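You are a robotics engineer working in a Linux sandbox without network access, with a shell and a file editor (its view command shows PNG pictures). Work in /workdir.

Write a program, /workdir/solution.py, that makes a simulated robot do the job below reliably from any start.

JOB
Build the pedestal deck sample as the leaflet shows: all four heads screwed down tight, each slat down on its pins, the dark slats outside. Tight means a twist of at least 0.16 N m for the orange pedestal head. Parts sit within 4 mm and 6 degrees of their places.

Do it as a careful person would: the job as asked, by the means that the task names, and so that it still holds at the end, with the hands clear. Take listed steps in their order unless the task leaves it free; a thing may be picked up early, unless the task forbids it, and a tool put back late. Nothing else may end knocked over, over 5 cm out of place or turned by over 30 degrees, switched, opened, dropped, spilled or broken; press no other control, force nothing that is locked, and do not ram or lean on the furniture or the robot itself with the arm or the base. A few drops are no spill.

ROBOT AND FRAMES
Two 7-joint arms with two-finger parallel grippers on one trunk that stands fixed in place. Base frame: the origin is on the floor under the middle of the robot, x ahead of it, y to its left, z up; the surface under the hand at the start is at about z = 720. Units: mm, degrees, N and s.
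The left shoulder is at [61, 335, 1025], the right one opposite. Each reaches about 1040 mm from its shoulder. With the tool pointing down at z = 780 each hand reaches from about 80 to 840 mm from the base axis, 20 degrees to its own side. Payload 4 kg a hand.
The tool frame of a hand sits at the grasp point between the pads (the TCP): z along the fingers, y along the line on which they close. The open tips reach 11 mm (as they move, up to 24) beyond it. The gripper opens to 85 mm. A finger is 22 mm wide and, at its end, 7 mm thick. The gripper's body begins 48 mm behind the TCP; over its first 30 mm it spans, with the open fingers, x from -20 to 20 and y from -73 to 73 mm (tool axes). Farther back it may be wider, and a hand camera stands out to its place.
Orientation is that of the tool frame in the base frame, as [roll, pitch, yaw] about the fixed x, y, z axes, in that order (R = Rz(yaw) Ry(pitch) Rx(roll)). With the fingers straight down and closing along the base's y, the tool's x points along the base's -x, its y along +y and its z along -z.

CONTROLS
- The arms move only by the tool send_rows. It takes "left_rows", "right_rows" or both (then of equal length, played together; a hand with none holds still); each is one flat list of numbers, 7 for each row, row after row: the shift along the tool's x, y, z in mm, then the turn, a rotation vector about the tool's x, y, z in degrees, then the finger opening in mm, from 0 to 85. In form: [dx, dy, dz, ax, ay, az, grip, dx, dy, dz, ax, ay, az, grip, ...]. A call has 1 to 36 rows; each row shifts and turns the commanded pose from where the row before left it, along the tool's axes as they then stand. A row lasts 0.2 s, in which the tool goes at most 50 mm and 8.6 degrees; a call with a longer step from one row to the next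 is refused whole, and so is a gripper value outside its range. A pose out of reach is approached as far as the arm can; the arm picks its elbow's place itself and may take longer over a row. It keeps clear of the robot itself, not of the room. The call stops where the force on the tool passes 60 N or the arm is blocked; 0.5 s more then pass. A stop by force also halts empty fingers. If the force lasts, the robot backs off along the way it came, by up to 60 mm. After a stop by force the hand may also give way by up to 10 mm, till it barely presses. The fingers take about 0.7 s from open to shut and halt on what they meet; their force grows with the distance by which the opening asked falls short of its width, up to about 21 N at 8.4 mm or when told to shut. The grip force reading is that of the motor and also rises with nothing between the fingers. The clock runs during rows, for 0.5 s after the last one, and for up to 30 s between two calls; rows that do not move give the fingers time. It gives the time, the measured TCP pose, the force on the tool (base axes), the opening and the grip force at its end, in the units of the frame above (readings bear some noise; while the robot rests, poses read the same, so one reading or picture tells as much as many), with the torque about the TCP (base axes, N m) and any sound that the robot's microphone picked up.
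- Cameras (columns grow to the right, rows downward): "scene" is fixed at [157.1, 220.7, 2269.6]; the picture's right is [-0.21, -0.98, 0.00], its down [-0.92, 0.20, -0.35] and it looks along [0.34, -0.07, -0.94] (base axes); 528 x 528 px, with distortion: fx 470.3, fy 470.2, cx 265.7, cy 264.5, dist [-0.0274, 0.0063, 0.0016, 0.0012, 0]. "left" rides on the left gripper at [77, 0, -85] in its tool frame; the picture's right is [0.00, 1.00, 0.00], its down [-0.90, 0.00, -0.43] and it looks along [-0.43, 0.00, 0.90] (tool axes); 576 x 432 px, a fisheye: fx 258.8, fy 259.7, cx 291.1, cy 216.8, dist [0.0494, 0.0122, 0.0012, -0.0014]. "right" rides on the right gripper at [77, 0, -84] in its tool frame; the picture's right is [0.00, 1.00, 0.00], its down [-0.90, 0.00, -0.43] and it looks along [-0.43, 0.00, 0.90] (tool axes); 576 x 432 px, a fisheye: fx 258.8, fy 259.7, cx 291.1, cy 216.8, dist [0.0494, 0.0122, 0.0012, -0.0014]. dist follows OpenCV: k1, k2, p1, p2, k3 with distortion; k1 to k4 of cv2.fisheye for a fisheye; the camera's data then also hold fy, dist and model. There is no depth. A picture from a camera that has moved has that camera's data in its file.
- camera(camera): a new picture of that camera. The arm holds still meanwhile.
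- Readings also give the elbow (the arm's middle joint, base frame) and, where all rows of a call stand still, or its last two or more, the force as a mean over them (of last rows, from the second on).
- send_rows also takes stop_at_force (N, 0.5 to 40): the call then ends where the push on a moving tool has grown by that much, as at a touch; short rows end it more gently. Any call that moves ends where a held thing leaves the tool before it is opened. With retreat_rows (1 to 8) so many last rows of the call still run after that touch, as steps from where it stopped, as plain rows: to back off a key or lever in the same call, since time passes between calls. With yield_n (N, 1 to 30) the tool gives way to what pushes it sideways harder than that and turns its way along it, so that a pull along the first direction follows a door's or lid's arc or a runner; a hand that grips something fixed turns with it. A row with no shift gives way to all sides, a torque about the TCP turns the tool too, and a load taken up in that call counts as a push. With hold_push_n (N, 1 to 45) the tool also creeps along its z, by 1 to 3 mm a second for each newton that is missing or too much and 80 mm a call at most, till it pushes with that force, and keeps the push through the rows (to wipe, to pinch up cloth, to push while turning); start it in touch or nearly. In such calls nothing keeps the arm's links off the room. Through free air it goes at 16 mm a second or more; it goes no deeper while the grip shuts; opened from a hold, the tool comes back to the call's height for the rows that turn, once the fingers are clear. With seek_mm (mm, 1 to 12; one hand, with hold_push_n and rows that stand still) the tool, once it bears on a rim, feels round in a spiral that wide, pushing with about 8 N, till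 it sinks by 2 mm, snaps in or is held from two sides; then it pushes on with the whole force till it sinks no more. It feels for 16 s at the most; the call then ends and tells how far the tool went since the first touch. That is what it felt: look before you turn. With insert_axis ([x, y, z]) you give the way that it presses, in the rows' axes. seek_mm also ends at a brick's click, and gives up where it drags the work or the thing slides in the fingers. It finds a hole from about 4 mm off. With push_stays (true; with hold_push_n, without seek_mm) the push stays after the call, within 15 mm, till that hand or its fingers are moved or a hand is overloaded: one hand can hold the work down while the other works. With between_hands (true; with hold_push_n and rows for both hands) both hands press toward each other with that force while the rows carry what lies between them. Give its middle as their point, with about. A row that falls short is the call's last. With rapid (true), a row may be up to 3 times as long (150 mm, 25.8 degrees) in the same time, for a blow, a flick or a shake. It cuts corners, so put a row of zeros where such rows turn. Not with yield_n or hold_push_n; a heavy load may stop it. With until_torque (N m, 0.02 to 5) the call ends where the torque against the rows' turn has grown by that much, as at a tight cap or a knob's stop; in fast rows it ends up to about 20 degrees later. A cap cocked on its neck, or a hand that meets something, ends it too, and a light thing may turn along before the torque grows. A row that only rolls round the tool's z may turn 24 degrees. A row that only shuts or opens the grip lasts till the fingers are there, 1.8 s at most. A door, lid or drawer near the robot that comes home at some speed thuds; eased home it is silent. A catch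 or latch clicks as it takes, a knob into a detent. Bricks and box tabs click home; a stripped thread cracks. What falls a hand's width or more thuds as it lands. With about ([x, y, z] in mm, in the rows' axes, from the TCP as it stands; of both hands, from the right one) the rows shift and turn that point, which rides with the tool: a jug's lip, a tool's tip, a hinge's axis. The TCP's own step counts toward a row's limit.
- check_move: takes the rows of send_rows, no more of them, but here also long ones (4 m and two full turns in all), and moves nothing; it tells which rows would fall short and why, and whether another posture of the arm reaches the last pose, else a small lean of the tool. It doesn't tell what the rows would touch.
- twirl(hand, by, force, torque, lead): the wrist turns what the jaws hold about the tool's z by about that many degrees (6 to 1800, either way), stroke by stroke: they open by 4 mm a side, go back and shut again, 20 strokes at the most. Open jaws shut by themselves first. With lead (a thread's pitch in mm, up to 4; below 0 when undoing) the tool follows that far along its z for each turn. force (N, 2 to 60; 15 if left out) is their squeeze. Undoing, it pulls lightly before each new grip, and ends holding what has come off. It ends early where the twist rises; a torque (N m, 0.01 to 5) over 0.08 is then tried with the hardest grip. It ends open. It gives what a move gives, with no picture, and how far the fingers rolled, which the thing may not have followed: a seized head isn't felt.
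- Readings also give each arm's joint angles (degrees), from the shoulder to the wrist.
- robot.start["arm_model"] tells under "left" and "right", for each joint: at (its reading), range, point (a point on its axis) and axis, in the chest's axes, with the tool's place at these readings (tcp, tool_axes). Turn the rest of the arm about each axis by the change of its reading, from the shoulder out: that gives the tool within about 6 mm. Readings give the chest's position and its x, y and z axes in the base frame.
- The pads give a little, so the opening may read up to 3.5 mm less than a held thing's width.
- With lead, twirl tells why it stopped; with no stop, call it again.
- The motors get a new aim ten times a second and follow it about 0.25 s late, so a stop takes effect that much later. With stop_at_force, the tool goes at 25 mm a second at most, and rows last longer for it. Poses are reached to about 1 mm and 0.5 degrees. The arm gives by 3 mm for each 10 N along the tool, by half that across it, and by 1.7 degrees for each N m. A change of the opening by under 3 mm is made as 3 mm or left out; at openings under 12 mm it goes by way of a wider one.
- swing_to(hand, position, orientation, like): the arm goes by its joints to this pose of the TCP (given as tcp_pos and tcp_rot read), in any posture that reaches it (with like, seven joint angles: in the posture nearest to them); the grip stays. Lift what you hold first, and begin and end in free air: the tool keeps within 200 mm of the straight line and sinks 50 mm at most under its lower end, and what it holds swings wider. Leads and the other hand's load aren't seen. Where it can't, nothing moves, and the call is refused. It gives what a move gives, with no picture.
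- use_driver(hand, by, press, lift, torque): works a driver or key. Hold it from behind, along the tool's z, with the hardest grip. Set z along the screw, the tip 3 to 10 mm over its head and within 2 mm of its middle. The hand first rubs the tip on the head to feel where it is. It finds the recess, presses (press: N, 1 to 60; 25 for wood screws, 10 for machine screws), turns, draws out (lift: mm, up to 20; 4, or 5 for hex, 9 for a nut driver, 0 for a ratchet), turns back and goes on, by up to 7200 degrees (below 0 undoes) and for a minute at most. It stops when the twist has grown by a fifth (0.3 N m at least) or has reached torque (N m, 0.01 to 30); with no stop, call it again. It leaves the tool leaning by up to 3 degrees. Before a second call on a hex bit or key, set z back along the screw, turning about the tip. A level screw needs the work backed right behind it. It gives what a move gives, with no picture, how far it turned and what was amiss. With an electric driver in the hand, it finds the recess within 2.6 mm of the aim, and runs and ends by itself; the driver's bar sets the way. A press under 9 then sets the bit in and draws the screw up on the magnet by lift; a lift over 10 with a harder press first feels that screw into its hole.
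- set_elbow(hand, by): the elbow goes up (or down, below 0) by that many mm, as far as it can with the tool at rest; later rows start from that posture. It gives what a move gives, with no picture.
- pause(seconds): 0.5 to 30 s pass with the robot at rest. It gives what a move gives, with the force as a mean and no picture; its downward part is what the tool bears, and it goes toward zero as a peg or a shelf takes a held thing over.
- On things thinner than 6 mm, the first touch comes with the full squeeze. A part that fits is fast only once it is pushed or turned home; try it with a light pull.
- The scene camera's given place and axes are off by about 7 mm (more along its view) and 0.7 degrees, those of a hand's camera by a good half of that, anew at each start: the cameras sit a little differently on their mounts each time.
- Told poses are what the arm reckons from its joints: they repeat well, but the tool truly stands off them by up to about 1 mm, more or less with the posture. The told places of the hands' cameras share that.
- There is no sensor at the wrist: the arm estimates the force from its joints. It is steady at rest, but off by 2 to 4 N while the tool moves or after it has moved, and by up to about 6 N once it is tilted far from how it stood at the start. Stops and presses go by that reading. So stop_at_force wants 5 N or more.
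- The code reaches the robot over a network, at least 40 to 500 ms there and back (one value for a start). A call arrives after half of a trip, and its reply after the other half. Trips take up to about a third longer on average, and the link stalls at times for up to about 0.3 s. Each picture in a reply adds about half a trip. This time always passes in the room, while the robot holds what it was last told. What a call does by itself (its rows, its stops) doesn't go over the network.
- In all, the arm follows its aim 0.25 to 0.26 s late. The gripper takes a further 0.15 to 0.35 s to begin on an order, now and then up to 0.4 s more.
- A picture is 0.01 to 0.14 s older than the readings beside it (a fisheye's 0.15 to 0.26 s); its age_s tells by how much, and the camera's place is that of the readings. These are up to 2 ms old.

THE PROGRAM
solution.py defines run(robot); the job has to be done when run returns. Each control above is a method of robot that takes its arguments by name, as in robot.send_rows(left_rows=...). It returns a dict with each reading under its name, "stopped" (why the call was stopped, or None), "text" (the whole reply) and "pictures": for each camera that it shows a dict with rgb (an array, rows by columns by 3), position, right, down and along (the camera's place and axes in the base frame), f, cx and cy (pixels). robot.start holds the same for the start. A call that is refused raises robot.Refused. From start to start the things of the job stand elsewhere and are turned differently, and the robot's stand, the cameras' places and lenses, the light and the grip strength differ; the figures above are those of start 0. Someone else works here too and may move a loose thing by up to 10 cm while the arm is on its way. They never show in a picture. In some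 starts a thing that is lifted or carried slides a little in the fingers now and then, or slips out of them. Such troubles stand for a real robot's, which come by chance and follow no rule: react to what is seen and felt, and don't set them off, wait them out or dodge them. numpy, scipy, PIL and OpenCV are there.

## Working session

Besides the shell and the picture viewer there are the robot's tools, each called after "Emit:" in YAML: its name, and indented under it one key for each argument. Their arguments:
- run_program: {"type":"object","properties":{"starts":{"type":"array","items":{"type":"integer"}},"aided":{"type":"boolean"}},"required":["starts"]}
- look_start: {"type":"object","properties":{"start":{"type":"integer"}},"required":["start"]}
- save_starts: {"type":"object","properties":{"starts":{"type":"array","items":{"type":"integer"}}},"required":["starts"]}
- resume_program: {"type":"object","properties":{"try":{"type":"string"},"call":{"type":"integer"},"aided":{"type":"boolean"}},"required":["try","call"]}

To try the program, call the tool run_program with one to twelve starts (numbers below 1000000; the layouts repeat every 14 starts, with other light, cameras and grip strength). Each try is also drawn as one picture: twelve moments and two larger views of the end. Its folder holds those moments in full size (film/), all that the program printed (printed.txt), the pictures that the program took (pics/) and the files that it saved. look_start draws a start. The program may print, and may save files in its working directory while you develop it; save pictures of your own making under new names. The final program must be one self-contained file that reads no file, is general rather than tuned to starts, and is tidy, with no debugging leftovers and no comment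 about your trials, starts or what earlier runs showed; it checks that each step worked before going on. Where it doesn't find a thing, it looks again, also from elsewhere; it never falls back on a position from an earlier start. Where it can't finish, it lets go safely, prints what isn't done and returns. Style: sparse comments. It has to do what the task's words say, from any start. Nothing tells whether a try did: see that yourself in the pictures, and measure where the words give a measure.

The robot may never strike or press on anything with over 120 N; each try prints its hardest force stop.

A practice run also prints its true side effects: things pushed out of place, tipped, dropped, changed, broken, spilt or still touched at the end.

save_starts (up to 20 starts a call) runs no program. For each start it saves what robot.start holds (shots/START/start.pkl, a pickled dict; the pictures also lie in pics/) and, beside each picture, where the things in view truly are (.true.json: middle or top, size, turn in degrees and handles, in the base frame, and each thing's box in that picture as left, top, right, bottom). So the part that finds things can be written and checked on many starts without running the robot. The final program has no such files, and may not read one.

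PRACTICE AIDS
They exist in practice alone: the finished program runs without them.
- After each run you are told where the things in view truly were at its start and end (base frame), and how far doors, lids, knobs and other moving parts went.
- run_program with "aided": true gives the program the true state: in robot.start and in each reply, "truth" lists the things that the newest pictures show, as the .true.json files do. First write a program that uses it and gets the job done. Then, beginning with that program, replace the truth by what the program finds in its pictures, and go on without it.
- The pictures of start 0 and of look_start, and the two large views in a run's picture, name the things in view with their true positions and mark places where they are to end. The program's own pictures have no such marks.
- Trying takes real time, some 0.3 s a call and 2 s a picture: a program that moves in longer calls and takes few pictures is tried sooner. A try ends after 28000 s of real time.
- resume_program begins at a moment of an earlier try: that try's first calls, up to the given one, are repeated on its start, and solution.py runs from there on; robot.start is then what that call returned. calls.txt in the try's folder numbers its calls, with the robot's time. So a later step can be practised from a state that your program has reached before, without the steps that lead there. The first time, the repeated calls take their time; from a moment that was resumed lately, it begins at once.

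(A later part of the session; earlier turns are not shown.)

```bash
cd /workdir; cat src/c_vision.py src/d_terrain.py
```

```text
# ---------------------------------------------------------------- pictures

# Each material from glare to shade, as log red/green, log green/blue and log green, less those of the plywood.
TINTS = dict(board=[(-.02, -.04, .25), (.03, .04, -.3), (.09, .1, -.9), (.11, .14, -1.3)],
             table=[(.22, -.29, -.6), (.46, -.19, -1.03), (.58, -.12, -1.5), (.55, .05, -2.)],
             head=[(.3, -.05, -.15), (.5, .4, -.54), (.62, .9, -.92), (.8, 1.3, -1.4), (.62, .6, -1.5)],
             pad=[(-.18, -.36, -.8), (-.14, -.31, -1.15), (-.09, -.22, -1.5), (0, -.1, -2.4)],
             joist=[(-.24, -.43, .7), (-.12, -.28, -.15), (-.09, -.22, -.65), (-.01, -.11, -.64)],
             rim=[(-.13, -.21, .5), (-.1, -.16, .03), (-.07, -.12, -.45), (-.04, -.06, -.7)],
             sand=[(.06, -.02, .1), (.12, .11, -.33), (.16, .21, -.63), (.33, .58, -1.83)],
             walnut=[(-.01, -.25, -.6), (.12, -.05, -1.08), (.19, .11, -1.52), (.36, .35, -2.35)])
TINT_LOW, TINT_STEP, TINT_BINS = np.array([-.5, -.7, -3.2]), np.array([.02, .03, .15]), np.array([75, 75, 30])


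@functools.lru_cache(None)
def tint_odds():
    bins, likeness = TINT_LOW + (grid(*map(np.arange, TINT_BINS)) + .5) * TINT_STEP, {}
    for kind, knots in TINTS.items():
        scale = np.array([.025, .04, .25]) * (2 if kind == 'head' else 1)
        curve = np.vstack([np.linspace(a, b, 12) for a, b in zip(knots, knots[1:])])
        likeness[kind] = (1 + cKDTree(curve / scale).query(bins / scale)[0] ** 2 / 4) ** -4
    total = sum(likeness.values()) + .001
    return {kind: (value / total).astype(np.float32) for kind, value in likeness.items()}


def camera_pose(picture):
    T = shift(*picture['position'])
    axes = np.array([picture['right'], picture['down'], picture['along']]).T
    T[:3, :3] = Rotation.from_matrix(axes).as_matrix()
    return T


class Camera:
    """A hand's fisheye. Calibration corrects its mount on the tool and finds how plywood looks to it."""

    def __init__(self, picture, tool):
        self.mount = inv(tool) @ camera_pose(picture)
        self.focal = np.array([picture['f'], picture['fy']])
        self.centre = np.array([picture['cx'], picture['cy']])
        self.bend = [*picture['dist'][::-1], 1.]
        self.plywood = np.zeros(3)

    def pixels(self, points):
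        r = np.hypot(points[..., 0], points[..., 1]) + 1e-9
        angle = np.minimum(np.arctan2(r, points[..., 2]), 1.6)
        return self.centre + self.focal * points[..., :2] * (angle * np.polyval(self.bend, angle ** 2) / r)[..., None]


def sample(image, pixels):
    flat = pixels.reshape(-1, 2).astype(np.float32)
    block = np.resize(flat, (len(flat) // 512 + 1, 512, 2))
    values = cv2.remap(image, block, None, cv2.INTER_LINEAR, borderMode=cv2.BORDER_REPLICATE)
    return values.reshape(-1, *image.shape[2:])[:len(flat)].reshape(pixels.shape[:-1] + image.shape[2:])


class View:
    def __init__(self, picture, camera, tool, gap):
        self.camera, self.tool = camera, tool
        rgb = cv2.GaussianBlur(np.asarray(picture['rgb'], np.float32), (0, 0), .7)
        self.image = 2.5 * rgb - 1.5 * rgb.mean(2, keepdims=True)
        self.grain = np.percentile(np.linalg.norm(np.diff(self.image[20:260, 90:-90], axis=0), axis=2), 40)
        r, g, b = cv2.split(np.log(cv2.GaussianBlur(rgb, (0, 0), .8) + 4))
        self.tints = cv2.merge([r - g, g - b, g])
        free = cv2.circle(np.zeros(g.shape, np.uint8), camera.centre.astype(int).tolist(), int(.52 * g.shape[1]), 1, -1)
        for corners, _ in itertools.chain(*(solid.pieces for solid in hand_shape(round(gap)))):
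            outline = camera.pixels(apply(inv(camera.mount), (corners + corners[:, None]).reshape(-1, 3) / 2))
            cv2.fillConvexPoly(free, cv2.convexHull(outline.astype(np.int32)), 0)
        self.free = cv2.erode(free, np.ones((9, 9)), borderValue=0)

    @property
    def pose(self):
        return self.tool @ self.camera.mount

    def pixels(self, points):
        return self.camera.pixels(apply(inv(self.pose), points))

    def without(self, points, radius):
        """The view with the pixels round these points blanked out."""
        view = copy.copy(self)
        view.free = self.free.copy()
        for pixel in self.pixels(points).round().astype(int).tolist():
            cv2.circle(view.free, pixel, radius, 0, -1)
        return view

    def looks_like(self, kind, points):
        """How likely the colour seen at each point is that of this kind of thing."""
        bins = (sample(self.tints, self.pixels(points)) - self.camera.plywood - TINT_LOW) / TINT_STEP
        return tint_odds()[kind][np.ravel_multi_index(bins.astype(int).T, TINT_BINS, mode='clip')]

    def shows(self, points, others=()):
        """Which points lie in the picture and are hidden neither by the hand nor by the other things."""
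        seen = sample(self.free, self.pixels(points)) > 0
        for other in others:
            if seen.any():
                back = inv(other.pose)
                seen[seen] = ~other.solid.hides(apply(back, self.pose[:3, 3]), apply(back, points[seen] + 2 * UP), .5)
        return seen


class Outline:
    """The edge points of a thing that a view shows, each with the best edge of the picture within reach."""

    def __init__(self, thing, view, others, reach):
        self.thing, self.view = thing, view
        eye = apply(inv(thing.pose), view.pose[:3, 3])
        points, tangents = thing.solid.edges(eye)
        seen = ~thing.solid.hides(eye, points + .3 * unit(eye - points), -.05)
        seen[seen] = view.shows(apply(thing.pose, points[seen]), [o for o in others if o is not thing])
        self.points, self.tangents = points[seen], tangents[seen]
        self.across = np.cross(self.tangents, unit(self.points - eye))
        at = self.pixels(self.points)
        along = unit(self.pixels(self.points + .2 * self.tangents) - at)
        self.normals = along[:, ::-1] * [-1, 1]
        steps = np.arange(-reach - 1, reach + 1.01, .5)
        line = at[:, None] + steps[:, None] * self.normals[:, None]
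        colours = sum(sample(view.image, line + k * along[:, None]) for k in (-1.2, 0, 1.2)) / 3
        slope = np.linalg.norm(colours[:, 2:] - colours[:, :-2], axis=-1)
        before, here, after, steps = slope[:, :-2], slope[:, 1:-1], slope[:, 2:], steps[2:-2]
        merit = np.sqrt(here) * (here >= before) * (here > after) * np.exp(-2 * (steps / reach) ** 2)
        best = np.arange(len(at)), merit.argmax(1)
        before, here, after, real = before[best], here[best], after[best], merit[best] > 0
        offset = steps[best[1]] + .25 * (before - after) / np.minimum(before - 2 * here + after, -1e-6)
        self.targets = at + self.normals * (offset * real)[:, None]
        self.strength = np.maximum(here * real - view.grain, 0) * np.sqrt(150 / (colours.mean((1, 2)) + 15))
        self.weights = np.minimum(self.strength / 24, 1) * np.linalg.norm(self.across, axis=1)

    def pixels(self, points):
        return self.view.pixels(apply(self.thing.pose, points))

    def misses(self):
        return ((self.pixels(self.points) - self.targets) * self.normals).sum(1)


def fit(pairs, move, sigma, others=(), reaches=(10, 6, 4, 2.5, 2)):
    """Finds the x, of about the size sigma, with which move(x) lays each pair's thing on the edges in its view."""
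    x, prior = np.zeros(len(sigma)), (1.2 / np.array(sigma, float)) ** 2

    def misses(at):
        move(at)
        return np.concatenate([o.misses() for o in outlines])

    for reach in reaches:
        outlines = [Outline(thing, view, others, reach) for thing, view in pairs]
        weights, r, step = np.concatenate([o.weights for o in outlines]), misses(x), np.zeros(len(x))
        J = np.array([misses(x + .01 * e) - r for e in np.eye(len(x))]) * 100
        for scale in reach * np.array([1, .5, .3, .2, .2, .2]):
            w = weights / (1 + ((r + step @ J) / scale) ** 2)
            step = -np.linalg.solve((J * w) @ J.T + np.diag(prior), J @ (w * r) + prior * x)
        x = x + step
        move(x)
    return x


def align(things, views, sigma, others=(), frame=None, **options):
    """Moves the things as one onto their edges; sigma holds for shifts and turns in frame."""
    frame = things[0].pose if frame is None else frame
    starts = [inv(frame) @ thing.pose for thing in things]

    def move(x):
        for thing, start in zip(things, starts):
            thing.pose = frame @ nudge(x) @ start

    return fit(list(itertools.product(things, views)), move, sigma, others, **options)


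def edge_support(thing, views, others=(), unseen=0.):
    """The share of the thing's edges that the views confirm, for each of its two level directions."""
    outlines = [Outline(thing, view, others, 2.5) for view in views]
    hits = np.concatenate([np.clip((o.strength - 2) / 8, 0, 1) * np.exp(-(o.misses() / 1.4) ** 4) for o in outlines])
    weights = np.vstack([o.across for o in outlines]) ** 2
    return np.delete((hits @ weights + [unseen, 0, 0]) / (weights.sum(0) + 1), np.abs(thing.pose[2, :3]).argmax())


def colour_support(thing, views, others=()):
    points = apply(thing.pose, thing.solid.filling(4.))
    points = points[points[:, 2] >= np.percentile(points[:, 2], 80) - .5]
    odds = np.concatenate([view.looks_like(thing.kind, points[view.shows(points, [o for o in others if o is not thing])])
                           for view in views])
    return odds.sum() / (len(odds) + 2)


def support(thing, views, others=(), unseen=0.):
    """From 0 to 1: how well the views bear out the thing's pose. Ends that are out of sight count as unseen."""
    mirrors = thing.kind == 'joist'
    return edge_support(thing, views, others, unseen).min() * (mirrors or min(1., colour_support(thing, views, others) / .5))


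def best_views(thing, views, count=4):
    points = apply(thing.pose, thing.solid.points[::5])
    merits = np.array([(view.shows(points) / np.linalg.norm(points - view.pose[:3, 3], axis=1) ** 2).sum() for view in views])
    return [views[i] for i in np.argsort(-merits)[:count] if merits[i] >= .3 * merits.max()]


def calibrate(views, things, sigmas):
    """Corrects a camera's mount by the things and the open fingers."""
    camera, fingers, close = views[0].camera, Thing('fingers', np.eye(4)), [copy.copy(view) for view in views]
    for view in close:
        view.tool, view.free = np.eye(4), np.ones_like(view.free)
    mount, places, pairs = camera.mount, [thing.pose for thing in things], [(fingers, view) for view in close]

    def move(x):
        camera.mount = mount @ nudge(x[:6])
        for thing, place, change in zip(things, places, x[6:].reshape(-1, 6)):
            thing.pose = place @ nudge(change)

    fit(pairs, move, [6] * 3 + [.01] * 3, reaches=(20, 14, 8, 4))
    mount = camera.mount
    pairs += [(thing, view) for thing in things for view in best_views(thing, views, 6)]
    fit(pairs, move, np.r_[5, 5, 5, 1, 1, 1, np.ravel(sigmas)], things, (14, 10, 6, 4, 2.5, 2, 2))


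def learn_plywood(paver, views):
    def tints(points):
        return np.vstack([sample(view.tints, view.pixels(points[view.shows(points, [paver])])) for view in views])

    guess = np.median(tints(apply(paver.pose, grid(spread(-100, 100, 5), spread(-130, 130, 5), [12]))), 0) + (.11, .24, .35)
    around = tints(apply(paver.pose, grid(spread(-150, 150, 8), spread(-600, 600, 8), [0])))
    for _ in range(4):
        guess = np.median(np.vstack([guess, around[(np.abs(around - guess) < (.07, .12, .8)).all(1)]]), 0)
    views[0].camera.plywood = guess


# ---------------------------------------------------------------- heights

class Terrain:
    """The height of all that stands on the table, in cells of 1 mm."""
    CORNER, SIZE = np.array([150, -800]), np.array([1050, 1850])

    def __init__(self, things):
        self.table = next(thing.pose[2, 3] for thing in things if thing.kind == 'board')
        heights = np.full(self.SIZE, self.table, np.float32)
        for thing in things:
            pose = shift(*-self.CORNER) @ thing.pose
            for corners, planes in thing.solid.pieces:
                corners, planes = apply(pose, corners), planes @ inv(pose)
                low, high = (np.clip(v, 0, self.SIZE).astype(int) for v in (corners.min(0)[:2], corners.max(0)[:2] + 2))
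                x, y = np.arange(low[0], high[0], dtype=np.float32)[:, None], np.arange(low[1], high[1], dtype=np.float32)
                top = np.zeros(high - low, np.float32)
                if top.size:
                    outline = cv2.convexHull(np.round((corners[:, :2] - low)[:, ::-1] * 16).astype(np.int32))
                    cv2.fillConvexPoly(top, outline, corners[:, 2].max(), shift=4)
                    for a, b, c, d in planes[planes[:, 2] > .2].tolist():
                        np.minimum(top, -(a * x + d + b * y) / c, out=top)
                    window = heights[low[0]:high[0], low[1]:high[1]]
                    np.maximum(window, top, out=window)
        self.maps = {0: heights}

    def under(self, points, margin=0):
        if margin not in self.maps:
            self.maps[margin] = cv2.dilate(self.maps[0], np.ones((2 * margin + 1,) * 2))
        cells = np.clip(points[..., :2] - self.CORNER + .5, 0, self.SIZE - 1).astype(int)
        return self.maps[margin][cells[..., 0], cells[..., 1]]

    def rise(self, poses, points, margin):
        """How far each pose must go up for its points to be clear; below zero where there is room to spare."""
        world = points @ poses[:, :3, :3].transpose(0, 2, 1) + poses[:, None, :3, 3]
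        return (self.under(world, margin) - world[..., 2]).max(1)

    def bears(self, part):
        return self.rise(part.pose[None], part.solid.skin(4.), 0)[0] > -14

    def tippings(self, part):
        """Poses in which the part would rest about here, if it does not stay as it is."""
        poses, middle = [part.pose], apply(inv(part.pose), part.middle)
        for bias in np.vstack([ring(0, 0, 1), apply(turn(z=45), ring(8, 0, 4))]):
            pose = part.pose
            for _ in range(4):
                points, pivot = apply(pose, part.solid.skin(3. if part.kind in DISCS else 6.)), apply(pose, middle)
                planes = ConvexHull(np.c_[(points - pivot)[:, :2], self.under(points) - points[:, 2]]).equations
                planes = planes[planes[:, 2] > .7]
                plane = planes[(-(planes[:, :3] @ bias + planes[:, 3]) / planes[:, 2]).argmin()] if len(planes) else None
                if plane is None:
                    break
                pose = shift(z=-plane[3] / plane[2]) @ about(pivot, turn(*swing(plane[:3]))) @ pose
                if plane[2] > .9999:
                    break
            if all(lean(pose @ inv(other)) > 2.5 or apart(pose, other) > 4 for other in poses):
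                poses.append(pose)
        return poses[1:]
```

```bash
cd /workdir; cat src/e_find.py src/f_arm.py
```

```text
# ---------------------------------------------------------------- finding things

SEEN, SURE = .42, .72


def overhead(views, value, xs, ys, z, unseen):
    """The mean of value(view, points) over the views, on the level plane at z."""
    points = grid(xs, ys, [z])
    total, count = np.full(len(points), .1 * unseen), np.full(len(points), .1)
    for view in views:
        steep = unit(view.pose[:3, 3] - points)[:, 2]
        seen = steep > .4
        seen[seen] = view.shows(points[seen])
        total[seen] += 4 * steep[seen] ** 3 * value(view, points[seen])
        count[seen] += 4 * steep[seen] ** 3
    return (total / count).astype(np.float32).reshape(len(xs), len(ys))


def find_paver(views, z):
    """By the dark feet of its four pedestals."""
    xs, ys, cells = np.arange(300., 1200, 5), np.arange(-600., 1000, 5), np.arange(-135., 136, 5)
    dark = overhead(views, lambda v, at: np.median(v.tints[..., 2]) - sample(v.tints, v.pixels(at))[:, 2], xs, ys, z + 18, 0)
    size, guesses = (len(cells),) * 2, []
    contrast = np.sqrt(cv2.blur(dark ** 2, size) - cv2.blur(dark, size) ** 2 + .01)
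    for yaw in range(-88, 89, 4):
        feet = (SHAPES['paver'].distance(apply(turn(z=-yaw), grid(cells, cells, [14]))) < 0).reshape(size)
        match = cv2.filter2D(dark, -1, (feet - feet.mean()) / feet.std()) / contrast
        i, j = np.unravel_index(match.argmax(), match.shape)
        guesses.append((match[i, j], xs[i], ys[j], yaw))
    _, x, y, yaw = max(guesses)
    paver = Thing('paver', shift(x, y, z) @ turn(z=yaw))
    best = best_views(paver, views, 1)
    align([paver], best, (10, 10, 6, .01, .01, 4))
    return paver if edge_support(paver, best).min() > .5 else None


def find_board(views, paver):
    board = Thing('board', paver.pose @ shift(z=-BOARD[2]))
    xs, ys = np.arange(-400., 401, 4), np.arange(-900., 901, 4)
    points = apply(paver.pose, grid(xs, ys, [0]))
    wood = np.max([view.looks_like('board', points) * view.shows(points) * (unit(view.pose[:3, 3] - points)[:, 2] > .7)
                   for view in views], 0)
    table = np.max([view.looks_like('table', points) * view.shows(points) for view in views], 0)
    match = cv2.blur((wood - 2 * table + .3).reshape(len(xs), -1), (BOARD[1::-1] / 4).astype(int).tolist())
    i, j = np.unravel_index(match.argmax(), match.shape)
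    board.pose = board.pose @ shift(xs[i], ys[j])
    align([board], views, (8, 8, .01, .01, .01, 1), [paver])
    return board


def stances(kind, tumbled):
    """The ways in which a part can rest on a level surface, each with the turns about the vertical that differ."""
    if kind == 'pad':
        ways = [(0, 1), (90, 180)]
    elif kind == 'head':
        ways = [(0, 1), (90, 360), (139, 360)]
    else:
        ways = [(0, 180), (90, 360), (180, 180)] if kind in ('joist', 'rim') else [(0, 180), (90, 180)]
    for roll, period in ways if tumbled else ways[:1]:
        solid = SHAPES[kind]
        x, y, _ = apply(turn(x=roll), solid.filling(4.).mean(0))
        pose = shift(-x, -y, -apply(turn(x=roll), solid.corners)[:, 2].min()) @ turn(x=roll)
        yield pose, np.arange(0, period, 15 if kind in DISCS else 3)


def guesses(kind, views, xs, ys, level, stance, yaws):
    """Poses at which the colours on two level planes match the part's sections, with their merits."""
    solid, cell = SHAPES[kind], xs[1] - xs[0]
    inner = apply(stance, solid.filling(4.))
    cells = np.arange(-(n := int((np.abs(inner[:, :2]).max() + 14) / cell)), n + 1) * cell
    layers = []
    for z in np.percentile(inner[:, 2], [95] if kind == 'joist' else [5, 95]):
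        inside = (solid.distance(apply(inv(stance), grid(cells, cells, [z]))) < 0).astype(np.float32).reshape(len(cells), -1)
        around = cv2.dilate(inside, cv2.getStructuringElement(cv2.MORPH_ELLIPSE, (9, 9))) - inside
        layers.append((overhead(views, lambda view, at: view.looks_like(kind, at), xs, ys, level + z, .3),
                       inside / inside.sum() - .7 * around / around.sum()))
    matches = np.array([np.mean([cv2.filter2D(odds, -1, cv2.warpAffine(mask, cv2.getRotationMatrix2D((n, n), float(yaw), 1),
                                                                       mask.shape), borderType=cv2.BORDER_CONSTANT)
                                 for odds, mask in layers], 0) for yaw in yaws])
    best = matches.max(0)
    for i, j in np.argwhere((best == cv2.dilate(best, np.ones((13, 13)))) & (best > .15)):
        yield best[i, j], shift(xs[i], ys[j], level) @ turn(z=yaws[matches[:, i, j].argmax()]) @ stance


def straight_edges(view, others, xs, ys, z):
    """The long edges that no known thing accounts for, as pairs of points on the level plane at z."""
    for thing in others:
        outline = Outline(thing, view, others, 2)
        view = view.without(apply(thing.pose, np.vstack([outline.points + k * outline.tangents for k in (-2, 0, 2)])), 2)
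    pixels = view.pixels(grid(xs, ys, [z])).reshape(len(xs), len(ys), 2)
    edges = cv2.Canny(np.sqrt(sample(view.image, pixels).clip(0, 255) * 255).astype(np.uint8), 15, 35, L2gradient=True)
    lines = cv2.HoughLinesP(edges * sample(view.free, pixels), 1, np.pi / 720, 70, minLineLength=110, maxLineGap=14)
    lines = [np.array([[xs[b], ys[a], z], [xs[d], ys[c], z]]) for a, b, c, d in np.reshape(lines, (-1, 4))] if np.any(lines) else []
    return sorted(lines, key=lambda line: -np.linalg.norm(line[1] - line[0]))[:25]


def edges_in_space(views, others, low, high):
    """Each long edge that two views share, as a frame whose x runs along it."""
    xs, ys = (np.arange(a, b) for a, b in zip(low[:2], high[:2]))
    seen, frames = [(view.pose[:3, 3], straight_edges(view, others, xs, ys, low[2] + 50)) for view in views], []
    for (eye, lines), (other_eye, other_lines) in itertools.combinations(seen, 2):
        for line, other in itertools.product(lines, other_lines):
            normal, other_normal = unit(np.cross(*line - eye)), unit(np.cross(*other - other_eye))
            ends = np.vstack([a + rays * ((b - a) @ n / (rays @ n + 1e-9))[:, None] for a, b, rays, n in
                              ((eye, other_eye, line - eye, other_normal), (other_eye, eye, other - other_eye, normal))])
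            along = unit(np.cross(normal, other_normal))
            first, last = ends[np.argsort(ends @ along)[[0, -1]]]
            frame = shift(*(first + last) / 2)
            frame[:3, :3] = np.c_[along, side := unit(np.cross(UP, along)), np.cross(along, side)]
            if (abs(normal @ other_normal) < .99 and (ends > low).all() and (ends < high).all()
                    and 130 < np.linalg.norm(last - first) < 300
                    and all(np.abs(apply(inv(known), ends)[:, 1:]).max() > 3 for known in frames)):
                frames.append(frame)
    return frames


def guesses_by_edges(kind, views, others, low, high):
    """Poses of a fallen bar that has one of its long edges on an edge in space."""
    def ranked(poses, direction):
        parts = [part for pose in poses if not overlaps(part := Thing(kind, pose), others)]
        return sorted(parts, key=lambda part: -edge_support(part, views, others)[direction:].prod())

    width, height = SECTIONS[kind]
    corners = grid([0], (-width / 2, width / 2), (0, height))
    poses = [frame @ turn(x=roll) @ shift(*-corner) for frame in edges_in_space(views, others, low, high)[:16]
             for corner in corners for roll in range(0, 360, 20)
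             if apply(turn(x=roll), unit(corner - height / 2 * UP))[2] > -.2 and (corner[2] or kind not in SLATS) and corner[1] > 0]
    for part in ranked(poses, 1)[:5]:
        sides = [about(height / 2 * UP, turn(x=roll)) for roll in range(0, 360, dict(joist=90, rim=180).get(kind, 360))]
        for best in ranked([part.pose @ shift(x) @ side for x in range(-48, 49, 4) for side in sides], 0)[:1]:
            yield best.pose


def overlaps(thing, others):
    points = apply(thing.pose, thing.solid.filling(4.)[::7])
    return any((other.solid.distance(apply(inv(other.pose), points)) < -1.5).mean() > (.4 if other.kind == 'paver' else .15)
               for other in others if other is not thing)


def refine(part, views, others, terrain):
    """Fits the part as it lies, level or tipped over an edge beneath it. Gives the support."""
    views, results = best_views(part, views), []

    def attempt(pose, tipped):
        part.pose = pose
        align([part], views, (5, 5, .8, 1.5, 1.5, 4) if tipped else (5, 5, .6, .2, .2, 4), others, shift(*part.middle))
        results.append((support(part, views, others) * (not overlaps(part, others)) - .02 * tipped, part.pose, tipped))
        merit, part.pose, tipped = max(results, key=lambda result: result[0])
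        return merit, tipped

    merit, tipped = attempt(part.pose, False)
    for _ in range(2):
        for pose in terrain.tippings(part) if merit > .12 else ():
            merit, tipped = attempt(pose, True)
        if merit < .62 and part.kind not in DISCS and edge_support(part, views, others)[1] > .35:
            for pose in [part.pose @ shift(along) for along in (8, -8, 16, -16, 26, -26)]:
                merit, tipped = attempt(pose, tipped) if merit < .62 else (merit, tipped)
        elif not tipped:
            break
    return merit


def hole_contrast(slat, view):
    """How much darker than its surround the top of a slat is at the places of its holes."""
    contrast = 0.
    for x in (-STUD_Y, STUD_Y):
        points = apply(slat.pose, np.vstack([ring(1.5, 19.5, 4, x), ring(11, 19.5, 10, x)]))
        if view.shows(points).all() and unit(view.pose[:3, 3] - points[0]) @ slat.pose[:3, 2] > .25:
            shade = sample(view.tints, view.pixels(points))[:, 2]
            contrast = max(contrast, shade[4:].min() - shade[:4].mean())
    return contrast


def tell_sides(part, views, known=True):
    """Only its holes tell a slat's underside."""
    flip = shift(z=19.5) @ turn(x=180)
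    if part.kind in SLATS:
        if not known and part.pose[2, 2] < 0:
            part.pose = part.pose @ flip
        if max(hole_contrast(part, view) for view in views) > .25:
            part.pose = part.pose @ flip


def best_fit(part, views, others, starts, sigma, frame=None, unseen=0.):
    """Fits the part from one start after another, till one is well borne out. Gives the support."""
    results = []
    for part.pose in starts:
        align([part], views, sigma, others, frame)
        merit = support(part, views, others) - .03 if results else support(part, views, others, unseen)
        results.append((merit, part.pose))
        if merit > SURE:
            break
    merit, part.pose = max(results, key=lambda result: result[0])
    tell_sides(part, views)
    return merit


def polish(part, merit, views, others):
    """Tries other leans on a part whose fit leaves doubt. Gives the support."""
    views = best_views(part, views)
    while merit < SURE:
        leans = np.vstack([ring(20, 0, 6), ring(45, 0, 8), ring(80, 0, 8)])
        if part.kind not in DISCS:
            leans = np.outer(sorted(range(-165, 181, 15), key=abs)[:12 if part.kind in SLATS else 24], part.pose[:3, 0])
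        trial, starts = copy.copy(part), [about(part.middle, turn(*by)) @ part.pose for by in leans]
        better = best_fit(trial, views, others, starts, (4, 4, 4, 6, 6, 6), shift(*part.middle))
        if better < merit + .01 or overlaps(trial, others):
            break
        merit, part.pose = better, trial.pose
    return merit


def ranked_guesses(kind, views, low, high, levels, fallen):
    xs, ys = (np.arange(a, b, 2.5) for a, b in zip(low[:2], high[:2]))
    found = [guess for level in levels for way in stances(kind, fallen) for guess in guesses(kind, views, xs, ys, level, *way)]
    return [Thing(kind, pose) for _, pose in sorted(found, key=lambda guess: -guess[0])]


def pick_out(tried, count, least):
    found = []
    for merit, part in sorted(tried, key=lambda result: -result[0]):
        if merit > least and len(found) < count and not overlaps(part, found):
            found.append(part)
    return found


def seek(kind, count, views, others, low, high):
    """Up to count upright parts of a kind, besides the known things, between two corners of the table."""
    terrain, tried = Terrain(others), []
    for part in ranked_guesses(kind, views, low, high, [terrain.table + BOARD[2]], False):
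        sure = [other for merit, other in tried if merit > SURE]
        if len(sure) >= count or len(tried) >= count + 5:
            break
        if not overlaps(part, others + sure) and terrain.bears(part):
            tried.append((refine(part, views, others + sure, terrain), part))
    return pick_out(tried, count, SEEN)


def seek_fallen(kind, count, views, others, low, high, seats):
    """The same for parts that may have fallen: into one of the seats, onto other things, onto any side."""
    for twin in others:
        if twin.kind == kind:
            views = [view.without(apply(twin.pose, twin.solid.skin(3.)), 3) for view in views]
    terrain, tried = Terrain(others), []

    def fits():
        for seat in seats:
            part, starts = Thing(kind, seat), [seat @ shift(z=z) for z in (0, 5, 11)]
            yield best_fit(part, best_views(part, views), others, starts, (2, 2, 3, 3, 3, 1)), part
        levels = terrain.table + np.array([0, 11, 25, 41, 59, 77, 103, 123])
        parts = ranked_guesses(kind, views, low, high, levels, True)
        for part in itertools.islice((p for p in parts if not overlaps(p, others) and terrain.bears(p)), count + 14):
            yield refine(part, views, others, terrain), part
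        for pose in guesses_by_edges(kind, views, others, low, high) if kind not in DISCS else ():
            part = Thing(kind, pose)
            yield best_fit(part, best_views(part, views), others, [pose], (4, 4, 4, 8, 2, 2)), part
        for merit, part in sorted(tried, key=lambda result: -result[0])[:count + 2]:
            if .15 < merit < SURE:
                part = copy.copy(part)
                yield polish(part, merit, views, others), part

    for merit, part in fits():
        if (part.middle > low).all() and (part.middle < high).all():
            tell_sides(part, views, known=False)
            points = apply(part.pose, part.solid.skin(8.))
            tried.append((merit * min(1, 2 * max(view.shows(points, others).mean() for view in views)), part))
        if len(pick_out(tried, count, .85)) == count:
            break
    return pick_out(tried, count, .5)


# ---------------------------------------------------------------- arms

WRIST = 309.5
REACH = 725.
OPEN = 85.


class Arm:
    """Keeps the measured pose, and the commanded one (aim) from which the rows go on."""

    def __init__(self, robot, name):
        self.robot, self.name = robot, name
        model = robot.start['arm_model'][name]
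        self.shoulder = np.add(robot.start['chest position'], [*model['point'][0][:2], model['point'][1][2]])
        self.roll_sign = -np.sign(np.dot(model['axis'][6], model['tool_axes'][2]))
        self.rest = shift(*self.shoulder) @ shift(240, 40 * np.sign(self.shoulder[1]), -10) @ DOWN
        self.grip, self.load, self.hold, self.width = OPEN, None, None, 0.
        self.failed_picks, self.posture, self.tangled = [], None, False
        self.read(robot.start)
        self.aim = self.pose
        self.camera = Camera(robot.start['pictures'][name], self.pose)

    def read(self, reply):
        self.pose = shift(*reply[self.name + '_tcp_pos'])
        self.pose[:3, :3] = Rotation.from_euler('xyz', reply[self.name + '_tcp_rot'], degrees=True).as_matrix()
        self.gap, self.twist = reply[self.name + '_finger_gap'], reply[self.name + '_torque'][2]
        self.joints = list(reply[self.name + '_joint angles'])
        self.roll = self.roll_sign * self.joints[6]
        if self.load:
            self.load.pose = self.pose @ self.hold
        return reply['stopped']

    def send(self, poses, **options):
        """Plays one row for each pose. Gives the reason if they were stopped."""
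        for first in range(0, len(poses), 36):
            way = [self.aim, *poses[first:first + 36]]
            steps = [inv(a) @ b for a, b in zip(way, way[1:])]
            rows = [round(float(v), 5) for T in steps for v in (*T[:3, 3], *rotvec(T), self.grip)]
            stopped = self.read(self.robot.send_rows(**{self.name + '_rows': rows}, **options))
            self.aim = self.pose if stopped or not self.is_at(way[-1]) else way[-1]
            if self.load and (self.gap < self.width - 6 or 'left the tool' in (stopped or '')):
                part, self.load = self.load, None
                raise Slipped(part)
            if stopped:
                return stopped
        return None

    def is_at(self, pose):
        return apart(self.pose, pose) < 7 and np.linalg.norm(rotvec(inv(self.pose) @ pose)) < 4

    def stretch(self, poses):
        """From the shoulder to the wrist."""
        return poses[..., :3, 3] - WRIST * poses[..., :3, 2] - self.shoulder

    def bearing(self, point):
        return np.degrees(np.arctan2(point[1] - self.shoulder[1], point[0] - self.shoulder[0]))

    def coordinates(self, pose, roll=0.):
        """Position, lean and twist; of the equal twists, the one that the wrist takes near this roll."""
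        tilt = swing(-pose[:3, 2])
        near = self.bearing(self.shoulder + self.stretch(pose)) + roll
        return np.r_[pose[:3, 3], tilt, near + wrap(heading(turn(*-tilt) @ pose) - near)]

    def route(self, goals, step=45.):
        poses, a = [], self.coordinates(self.aim, self.roll)
        for goal in goals:
            way = self.coordinates(goal) - a
            if abs(wrap(way[6])) < 15:
                way[6] = wrap(way[6])
            n = int(max(np.linalg.norm(way[:3]) / step, (np.linalg.norm(way[3:6]) + abs(way[6])) / 8.4)) + 1
            poses += [shift(*c[:3]) @ turn(*c[3:6]) @ turn(z=c[6]) @ DOWN for c in np.linspace(a, a + way, n + 1)[1:]]
            a = a + way
        return poses

    def strain(self, poses, slack=0.):
        """How awkward each of these poses is; infinite where the arm cannot take it."""
        stretch = self.stretch(poses)
        length = np.maximum(np.linalg.norm(stretch, axis=1), np.linalg.norm(stretch + 16 * UP, axis=1))
        ahead, aside, along = np.einsum('ni,nij->jn', unit(stretch), poses[:, :3, :3])
        roll, tilt = np.abs(np.degrees(np.arctan2(aside, ahead))), np.degrees(np.arccos(np.clip(-poses[:, 2, 2], -1, 1)))
        able = (length < REACH + slack) & (length > 330) & (roll < 125 + slack) & (along > -.4) & (along < .9) & (tilt < 56 + slack)
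        return np.where(able, (roll / 150) ** 2 + (tilt / 25) ** 2 + np.maximum(0, length - 705) / 40, np.inf)

    def drawn_in(self, pose):
        """The pose, moved level toward the shoulder until it is in reach."""
        stretch = self.stretch(pose)
        level = stretch * [1, 1, 0]
        excess = np.linalg.norm(level) - np.sqrt(max((REACH + 2) ** 2 - stretch[2] ** 2, 0))
        return shift(*-unit(level) * max(excess, 0)) @ pose

    def leaned(self, pose, pivot):
        """The pose, leaned about the pivot toward the shoulder until it is in reach."""
        axis = unit(np.cross(self.stretch(pose), UP))
        for angle in range(36):
            result = about(pivot, turn(*axis * angle)) @ pose
            if np.linalg.norm(self.stretch(result)) < REACH - 8:
                break
        return self.drawn_in(result)

    def vantage(self, point, roll, height, tilt=0., aside=-25.):
        """A pose from which the camera has a good view of the point."""
        twist = self.bearing(point) + roll
        return self.leaned(shift(*point) @ turn(z=twist) @ shift(aside, 0, height) @ DOWN @ turn(y=tilt), point)

    def move(self, *goals):
        poses = self.route(goals, 30. if self.load else 45.)
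        stopped = self.send(poses + poses[-1:])
        if not stopped and not self.is_at(goals[-1]) and apart(self.pose, goals[-1]) < 20:
            stopped = self.feel(goals[-1]) and 'a touch'
        if stopped or not self.is_at(goals[-1]):
            self.tangled = True
            raise (Hopeless if stopped else Trouble)(f'the {self.name} arm did not get there ({stopped or "out of reach"})')
        self.take_up_drift(.25)

    def untangle(self):
        """Lifts the hand and goes by the joints to the usual posture at rest."""
        self.tangled = False
        self.send(self.route([self.drawn_in(shift(z=max(self.rest[2, 3] - self.pose[2, 3], 0)) @ self.pose)], 25))
        angles = Rotation.from_matrix(self.rest[:3, :3]).as_euler('xyz', degrees=True)
        self.read(self.robot.swing_to(hand=self.name, position=self.rest[:3, 3].tolist(),
                                      orientation=angles.tolist(), like=self.posture))
        self.aim = self.pose

    def take_up_drift(self, share):
        miss = inv(self.aim) @ self.pose
        self.aim = self.aim @ nudge(np.r_[miss[:3, 3], rotvec(miss)] * share)

    def feel(self, *goals, force=8., step=4.):
        """Moves gently. Tells whether a touch stopped the hand."""
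        poses = self.route(goals, step)
        return bool(self.send(poses + poses[-1:], stop_at_force=force))

        if opening != self.grip:
            self.grip = opening
            self.send([self.aim] * 2)

    def grasp(self, part, grip):
        """Shuts the fingers, which centres the part between them. Tells whether they hold it."""
        self.set_grip(0)
        if not -5 < self.gap - grip.width < 3:
            return False
        pads = shift(z=tip(grip.width) - 8)
        miss = inv(self.pose @ pads) @ part.pose @ grip.pose @ pads
        slide = shift(miss[0, 3], 0, miss[2, 3]) @ turn(y=rotvec(miss)[1])
        self.load, self.hold, self.width = part, pads @ slide @ inv(grip.pose @ pads), self.gap
        return True

    def look(self):
        return View(self.robot.camera(camera=self.name)['pictures'][self.name], self.camera, self.pose, self.gap)
```

```bash
cd /workdir; cat src/g_plan.py src/z_debug.py
```

```text
# ---------------------------------------------------------------- choosing grips

# A grip: the tool's pose in the part's frame, the part's width there, the opening, and how far it may sit higher.
Grip = collections.namedtuple('Grip', 'pose width opening spare cost')
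# One way to have a grip: how the part is turned for it, and how far the hand is raised to be clear.
Choice = collections.namedtuple('Choice', 'cost grip twist rise', defaults=(np.inf, None, None, 0.))
Relay = collections.namedtuple('Relay', 'cost arm part way spot', defaults=(np.inf, None, None, None, None))
# From how far over its seat a part may be let go, and from how far over it the seat guides it.
DROP = dict(head=3., pad=6., joist=6., rim=4., sand=14., walnut=14.)
ENTRY = dict(head=9., pad=21., joist=13., rim=15., sand=10., walnut=10.)
TILTS = np.arange(-30, 53, 7.5)
AS_IT_IS = np.eye(4)[None], 0.


def jaws(width, place, tilts, depth, spare, cost=0., aside=0.):
    """Grips with the finger tips so deep beyond a place on the part, opened wide or narrowly."""
    return [Grip(place @ DOWN @ turn(y=tilt) @ shift(aside, 0, depth - tip(width)), width, width + play, spare, cost + extra)
            for tilt in tilts for play, extra in ((16, 0), (7, .8))]


@functools.lru_cache(None)
def grips(kind):
    """Grips from above. Rims and slats are held off their middle, so that the camera sees one end."""
    if kind == 'head':
        return jaws(53, shift(z=16), TILTS, 10, 8)
    if kind == 'pad':
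        return [grip for x in (-5, 0, 5) for grip in jaws(48, shift(z=4), TILTS, 4.5, 5, abs(x) / 25, x)]
    if kind == 'joist':
        return [grip for x in (-14, 0, 14) for grip in jaws(30, shift(x, 0, 16), TILTS[1:-1], 10, 12, abs(x) / 8)]
    if kind == 'rim':
        return [grip for x in (30, 0) for grip in jaws(12, shift(x, 0, 36), TILTS[1:-2], 11, 10, (30 - x) / 20)]
    deep = [grip for x in (30, 0, -30) for grip in jaws(48, shift(x, 0, 12), TILTS[1:-1], 9, 9, (30 - x) / 20)]
    return deep + jaws(48, shift(28, 0, 16), [0], 3.5, 1, .5)


@functools.lru_cache(None)
def odd_grips(kind):
    """Grips that only serve to get a fallen part up again."""
    width, height = SECTIONS[kind]
    if kind in DISCS:
        return jaws(width, shift(z=height / 2), range(60, 330, 10), 10, 8)
    found = []
    for roll, x in grid((0, 90, 180, 270), (-52, 0, 52) if kind == 'joist' else (-55, -30, 0, 30, 55)):
        across, along = (height, width) if roll % 180 else (width, height)
        depth = min(along - 2, 22) / 2
        place = shift(x, 0, height / 2) @ turn(x=roll) @ shift(z=along / 2 - depth)
        if roll or abs(x) > 30:
            found += jaws(across, place, (-20, 0, 20, 40), depth, depth + 1, abs(x) / 50 + .3 * (x < 0))
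    return found


def grips_as_it_lies(part):
    """Grips from straight above on a part that offers no pair of faces."""
    skin, found = apply(part.pose, part.solid.skin(3.)), []
    places = grid(range(0, 360, 15), [0]) if part.kind in DISCS else grid((0, 180), (-50, 0, 50))
    for yaw, x in places:
        frame = shift(*part.middle) @ turn(z=heading(part.pose) + yaw) @ shift(x)
        points = apply(inv(frame), skin)
        points = points[np.abs(points[:, 0]) < 8]
        if len(points):
            a, b = (points[side * points[:, 1] > (side * points[:, 1]).max() - 1.5].mean(0) for side in (-1, 1))
            width, skew = round(np.ptp(points[:, 1])), np.linalg.norm((b - a)[::2])
            if skew < .5 * width < 35:
                found += jaws(width, inv(part.pose) @ frame @ shift(*(a + b) / 2), (-20, 0, 20, 40), 8, 7, skew / 5)
    return found


def quarter(grip):
    """From which side a bar is held: 0 from above, 2 from below."""
    return round(np.arctan2(grip.pose[1, 2], -grip.pose[2, 2]) * 2 / np.pi) % 4


@functools.lru_cache(None)
def hand_points(width, opening):
    """Points on the fingers and on the rest of the hand, over their way from one gap to another."""
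    shapes = [hand_shape(gap) for gap in sorted({width, (width + opening) // 2, opening})]
    fingers = np.vstack([shape[0].skin(4.) for shape in shapes])
    mounts = Solid().box((55, 100), (-20, 20), (-125, -75)).box((-65, -40), (-25, 25), (-160, -95))
    mounts.box((0, 95), (-48, 48), (-175, -145)).piece(np.vstack([ring(42, -100, 8), ring(60, -330, 8)]))
    return fingers[fingers[:, 2] > -8], np.vstack([shapes[-1][1].skin(12.), mounts.skin(18.)])


def cheapest(options):
    return min(options, key=lambda option: option.cost, default=Choice())


@functools.lru_cache(None)
def twists(kind, purpose='pick'):
    """The turns of a part that do as well as none, with their costs.

    Rims and slats may lean as they enter their seats, which brings the far ones into reach.
    A disc may be set down on its edge and tips flat; a bar may be set down on any side.
    """
    (width, height), leans = SECTIONS[kind], [(np.eye(4), 0)]
    if purpose == 'seat' and kind in ('rim', *SLATS):
        leans = [(about((0, 0, 14 * (kind == 'rim')), turn(x=a)), abs(a) / 2) for a in range(-19, 20)]
    elif purpose == 'rest' and kind in DISCS:
        leans = [(about((np.sign(a) * width / 2, 0, 0), turn(y=a)), bool(a) + abs(a) / 10) for a in range(-40, 41, 10)]
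        leans += [(shift(z=width / 2) @ turn(y=a) @ shift(z=-height / 2), 12) for a in (-88, 88)]
    elif purpose == 'rest':
        leans = [(shift(z=(width if a % 180 else height) / 2) @ turn(x=a) @ shift(z=-height / 2), 0)
                 for a in range(0, 360, 90)]
    yaws = range(0, 360, 15 if kind in DISCS else 180)
    return tuple(map(np.array, zip(*((turn(z=yaw) @ pose, cost) for yaw in yaws for pose, cost in leans))))


def twists_as_held(kind, grip):
    """Ways to set a part down however it is held."""
    turns = []
    for yaw, tilt in grid(range(0, 360, 30 if kind in DISCS else 180), (0, 15, 30)):
        pose = turn(z=yaw) @ DOWN @ turn(y=tilt) @ inv(grip.pose)
        corners = apply(pose, SHAPES[kind].corners)
        turns.append(shift(*-(corners.min(0) + corners.max(0))[:2] / 2, -corners[:, 2].min()) @ pose)
    return np.array(turns), 15.


def choose(arm, pose, ways, grip, terrain, spare, slack=0.):
    """The best of these twists for an arm to have this grip on a part at this pose."""
    turns, costs = ways
    tools = pose @ turns @ grip.pose

    def unlike(other):
        return (3 - np.einsum('ij,nij->n', other[:3, :3], tools[:, :3, :3])).clip(0)

    costs = costs + grip.cost + arm.strain(tools, slack) + unlike(arm.pose) ** .25 * (.8 if arm.load else .1)
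    for failed in arm.failed_picks:
        costs += 4 * np.exp(-5 * unlike(failed) - ((tools[:, :3, 3] - failed[:3, 3]) ** 2).sum(1) / 600)
    able = np.isfinite(costs)
    if not able.any():
        return Choice()
    tools, (fingers, body) = tools[able], hand_points(grip.width, grip.opening)
    rise = np.maximum(terrain.rise(tools, fingers, 1) + .7, terrain.rise(tools, body, 9) + 5).clip(min=0)
    tight = terrain.rise(tools, fingers, 5) > rise + 2
    costs = np.where(rise <= spare, costs[able] + 2 * (rise / spare) ** 2 + tight, np.inf)
    best = costs.argmin()
    return Choice(costs[best], grip, turns[able][best], rise[best])


def choose_pick(arm, kind, pose, terrain, onward):
    """The best pick, where onward lists the grips that will do, each with the cost of what follows."""
    best = Choice()
    for extra, grip in sorted(onward, key=lambda item: item[0]):
        if extra + grip.cost < best.cost:
            choice = choose(arm, pose, twists(kind), grip, terrain, grip.spare)
            best = cheapest([best, choice._replace(cost=choice.cost + extra)])
    return best


def landing(kind, spot, twist):
    """Where a part comes to rest that is let go in this way."""
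    return spot if kind in DISCS and lean(twist) < 60 else spot @ twist


def free_spots(kind, board, terrain, arms, start):
    """Places on the board for a part, with their costs, the clearest and handiest for these arms first."""
    cells = grid(*(spread(35 - size / 2, size / 2 - 35, 18) for size in BOARD[:2]), [BOARD[2]])
    yaws = (0,) if kind in DISCS else (0, 60, 90, 120)
    spots = np.array([board.pose @ shift(*cell) @ turn(z=yaw) for cell in cells for yaw in yaws])
    skin = SHAPES['head' if kind in DISCS else 'walnut'].skin(8.)
    rise, cramped, close = (terrain.rise(spots, skin[skin[:, 2] < 1], margin).clip(0) for margin in (2, 9, 25))
    spots[:, 2, 3] += rise
    on_board = np.abs(inv(board.pose) @ spots)
    extent = on_board[:, :2, 3] + np.maximum(80, on_board[:, :2, 0] * 130 * (kind not in DISCS))
    overhang = (extent - BOARD[:2] / 2).max(1).clip(0)
    costs = np.linalg.norm(spots[:, :3, 3] - start, axis=1) / 300 + overhang / 50 + 5 * (overhang > 45)
    costs += 1.5 * (close > .5) + 10 * (cramped > .5) + 15 * (rise > .5) + rise / 3
    for arm in arms:
        costs += np.maximum(0, np.linalg.norm((spots[:, :3, 3] - arm.shoulder)[:, :2], axis=1) - 700) / 70
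    for _ in range(16):
        best = costs.argmin()
        yield costs[best], spots[best]
        alike = (np.abs(spots - spots[best]) * [100, 100, 100, 1]).max((1, 2)) < 40
        costs[alike] = np.inf



# ---------------------------------------------------------------- development only
import pickle, time, traceback, base64
np.set_printoptions(precision=2, suppress=True, linewidth=200)
SNAP = None
HOOK = None
MODES = []
class Rec:
    def __init__(s, r):
        s.r = r; s.start = r.start; s.f = open('rec.pkl', 'wb'); s.put('start', {}, r.start); s.Refused = r.Refused; s.n = 0; s.clock = 0; s.last = r.start; s.truth = []
    def put(s, *a): pickle.dump(a, s.f); s.f.flush()
    def __getattr__(s, n):
        def f(**k):
            s.n += 1
            try: o = getattr(s.r, n)(**k)
            except s.Refused as e: s.put(n, k, {'refused': str(e)}); raise
            s.put(n, k, o); s.clock = o.get('clock', s.clock); s.last = o
            if n == 'camera': s.truth = o.get('truth') or []
            return o
        return f
def snapshot(job):
    st = {k: v for k, v in ROB.start.items() if k not in ('pictures', 'text', 'truth')}
    st['pictures'] = {c: {k: v for k, v in p.items() if k != 'rgb'} for c, p in ROB.start['pictures'].items()}
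    T = lambda t: (t.kind, t.pose.tolist())
    return dict(start=st, paver=T(job.paver), board=T(job.board), loose=[T(t) for t in job.loose], racks=[T(t) for t in job.racks], placed={k: T(t) for k, t in job.placed.items()}, lost=[T(t) for t in job.lost],
                arms=[(a.aim.tolist(), a.grip, a.camera.mount.tolist(), a.camera.plywood.tolist()) for a in job.arms])
def restore(job, S):
    T = lambda t: Thing(t[0], np.array(t[1]))
    job.paver, job.board = T(S['paver']), T(S['board']); job.room = Thing('room', job.board.pose)
    job.loose, job.racks, job.lost = ([T(t) for t in S[k]] for k in ('loose', 'racks', 'lost')); job.placed = {k: T(t) for k, t in S['placed'].items()}
    for a, (f, g, m, p) in zip(job.arms, S['arms']): a.aim, a.grip, a.camera.mount, a.camera.plywood = np.array(f), g, np.array(m), np.array(p)
_run = run
def run(robot):
    global ROB, RNG
    ROB = robot if hasattr(type(robot), 'replay') else Rec(robot)
    RNG = np.random.default_rng(int(abs(robot.start['pictures']['left']['cx'] * 1000 + robot.start['left_tcp_pos'][0] * 10)) if not SNAP else 1)
    if MODES: INJECT.update(MODES[RNG.integers(len(MODES))]); print('practice drops', INJECT)
    if SNAP:
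        S = pickle.loads(base64.b64decode(SNAP)); ROB.start = S['start']; del STEPS[:STEPS.index(S['step'])]
        if S.get('count'): del STEPS[S['count']:]
        def survey(job):
            restore(job, S); r = ROB.pause(seconds=.5)
            for a in job.arms: a.read(r)
            if HOOK: HOOK(job)
        Job.survey = survey
    try: _run(ROB)
    except RuntimeError as e: print(e)
    except Exception: print(traceback.format_exc()[-700:])
    print('END clock', ROB.clock, 'cpu', round(time.process_time()))
DBG = open('dbg.txt', 'w')
def log(*a): print('#%d t%.0f' % (ROB.n, ROB.clock), *a, flush=True, file=DBG)
NAMES = {'black': 'pad', 'orang': 'head', 'alumi': 'joist', 'ivory': 'rim', 'sand ': 'sand', 'walnu': 'walnut', 'pedes': 'paver'}
def err(t):
    c = apply(t.pose, (t.solid.low + t.solid.high) / 2); s = '%s at %s yaw %.1f lean %.1f' % (t.kind, c.round(1), heading(t.pose), lean(t.pose))
    tr = ROB.truth['things'] if isinstance(ROB.truth, dict) else ROB.truth
    same = [x for x in tr if NAMES.get(x['name'][:5]) == t.kind]
    if not same: return s
    x = min(same, key=lambda x: np.linalg.norm(x['centre'] - c))
    return s + ' | err %s yaw %.1f tilt %s' % ((c - x['centre']).round(1), 0 if t.kind in DISCS else wrap(heading(t.pose) - x['yaw'] - 90 * (t.kind == 'joist'), 180), x['tilt'])
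_send = Arm.send
INJECT = {}; LEFT = 0; COUNT = None; LIMIT = 2300
def send(self, poses, **o):
    global COUNT, LEFT
    if ROB.clock > LIMIT: raise RuntimeError('time')
    if self.load and COUNT is not None:
        if COUNT < len(poses):
            way = [self.aim, *poses[:COUNT + 3]][:37]; part = self.load; k = COUNT; COUNT = None; LEFT -= 1
            rows = [round(float(v), 5) for i, (a, b) in enumerate(zip(way, way[1:])) for T in [inv(a) @ b] for v in (*T[:3, 3], *rotvec(T), 0 if i < k else self.width + 6)]
            self.read(ROB.send_rows(**{self.name + '_rows': rows}, **o)); self.aim = self.pose; self.load = None; self.grip = round(self.width + 6)
            log('INJECTED', part.kind, part.middle.round()); raise Slipped(part)
        COUNT -= len(poses)
    r = _send(self, poses, **o); L = ROB.last
    sound = [l for l in L.get('text', '').split('\n') if 'sound' in l.lower() or 'heard' in l.lower()]
    log('   ', self.name[0], len(poses), 'to', poses[-1][:3, 3].round(1), 'err', (self.pose[:3, 3] - poses[-1][:3, 3]).round(1), np.linalg.norm(rotvec(inv(self.pose) @ poses[-1])).round(1),
        'gap', self.gap, 'F', L[self.name + '_wrist_force'], 'j', np.round(L[self.name + '_joint angles']).astype(int)[[2, 3, 5, 6]], 'T' if 'until_torque' in o else 't', self.twist, *(['STOP', r[11:70]] if r else []), *sound)
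    return r
Arm.send = send
def wrapm(cls, name, after):
    old = getattr(cls, name)
    def f(self, *a, **k):
        try: r = old(self, *a, **k)
        except Trouble as e:
            if not hasattr(e, 'logged'): log('!!', name, e); e.logged = 1
            raise
        if after: log(' ', name, after(self, r, *a))
        return r
    setattr(cls, name, f)
_bf = best_fit
def best_fit(part, *a, **k):
    global MERIT, BEFORE
    BEFORE = part.pose; MERIT = _bf(part, *a, **k); return MERIT
def change(p): return 'merit %.2f moved %s %s; %s' % (MERIT, (p.pose[:3, 3] - BEFORE[:3, 3]).round(1), rotvec(inv(BEFORE) @ p.pose).round(1), err(p))
wrapm(Job, 'still_there', lambda j, r, p, *a: change(p))
wrapm(Job, 'measure_hold', lambda j, r, arm, *a: change(arm.load))
wrapm(Job, 'inspect', lambda j, r, p, *a: '%s %s' % (np.round(r, 1), change(p)))
wrapm(Job, 'track_deck', lambda j, r, *a: '%s %.2f' % (j.paver.pose[:3, 3].round(1), heading(j.paver.pose)))
wrapm(Job, 'take_stock', lambda j, r, *a: '\n' + '\n'.join('      ' + err(t) for t in j.loose if t.kind == a[1]))
wrapm(Job, 'press', lambda j, r, *a: '%.1f' % r); wrapm(Job, 'find_deck', lambda j, r, *a: '%s %.2f' % (j.paver.pose[:3, 3].round(1), heading(j.paver.pose))); wrapm(Arm, 'untangle', lambda a, r: a.joints)
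for n in ('pick', 'insert', 'screw', 'fit_part', 'set_down', 'search', 'travel', 'hand_over'): wrapm(Job, n, None if n == 'travel' else lambda *a: 'done')
_grasp = Arm.grasp
def grasp(self, part, grip):
    global COUNT
    two = self.name == 'left' and self.pose[2, 3] > 830 and abs(self.pose[2, 1]) > .6
    r = _grasp(self, part, grip); log('  grasp', self.name, r, 'gap', self.gap, 'of', grip.width, 'tilt %.0f' % (180 - lean(self.pose)))
    COUNT = int(RNG.integers(6, 24 if part.kind in DISCS else 36)) if LEFT > 0 and not two else None
    return r
Arm.grasp = grasp
_do = Job.do
def do(self, step):
    global LEFT, COUNT
    LEFT = INJECT.get(step[0], 0); COUNT = None
    log('STEP', step); pickle.dump(dict(snapshot(self), step=step, call=ROB.n), open('snap%02d.pkl' % ALLSTEPS.index(step), 'wb')); return _do(self, step)
Job.do = do; ALLSTEPS = list(STEPS)
```

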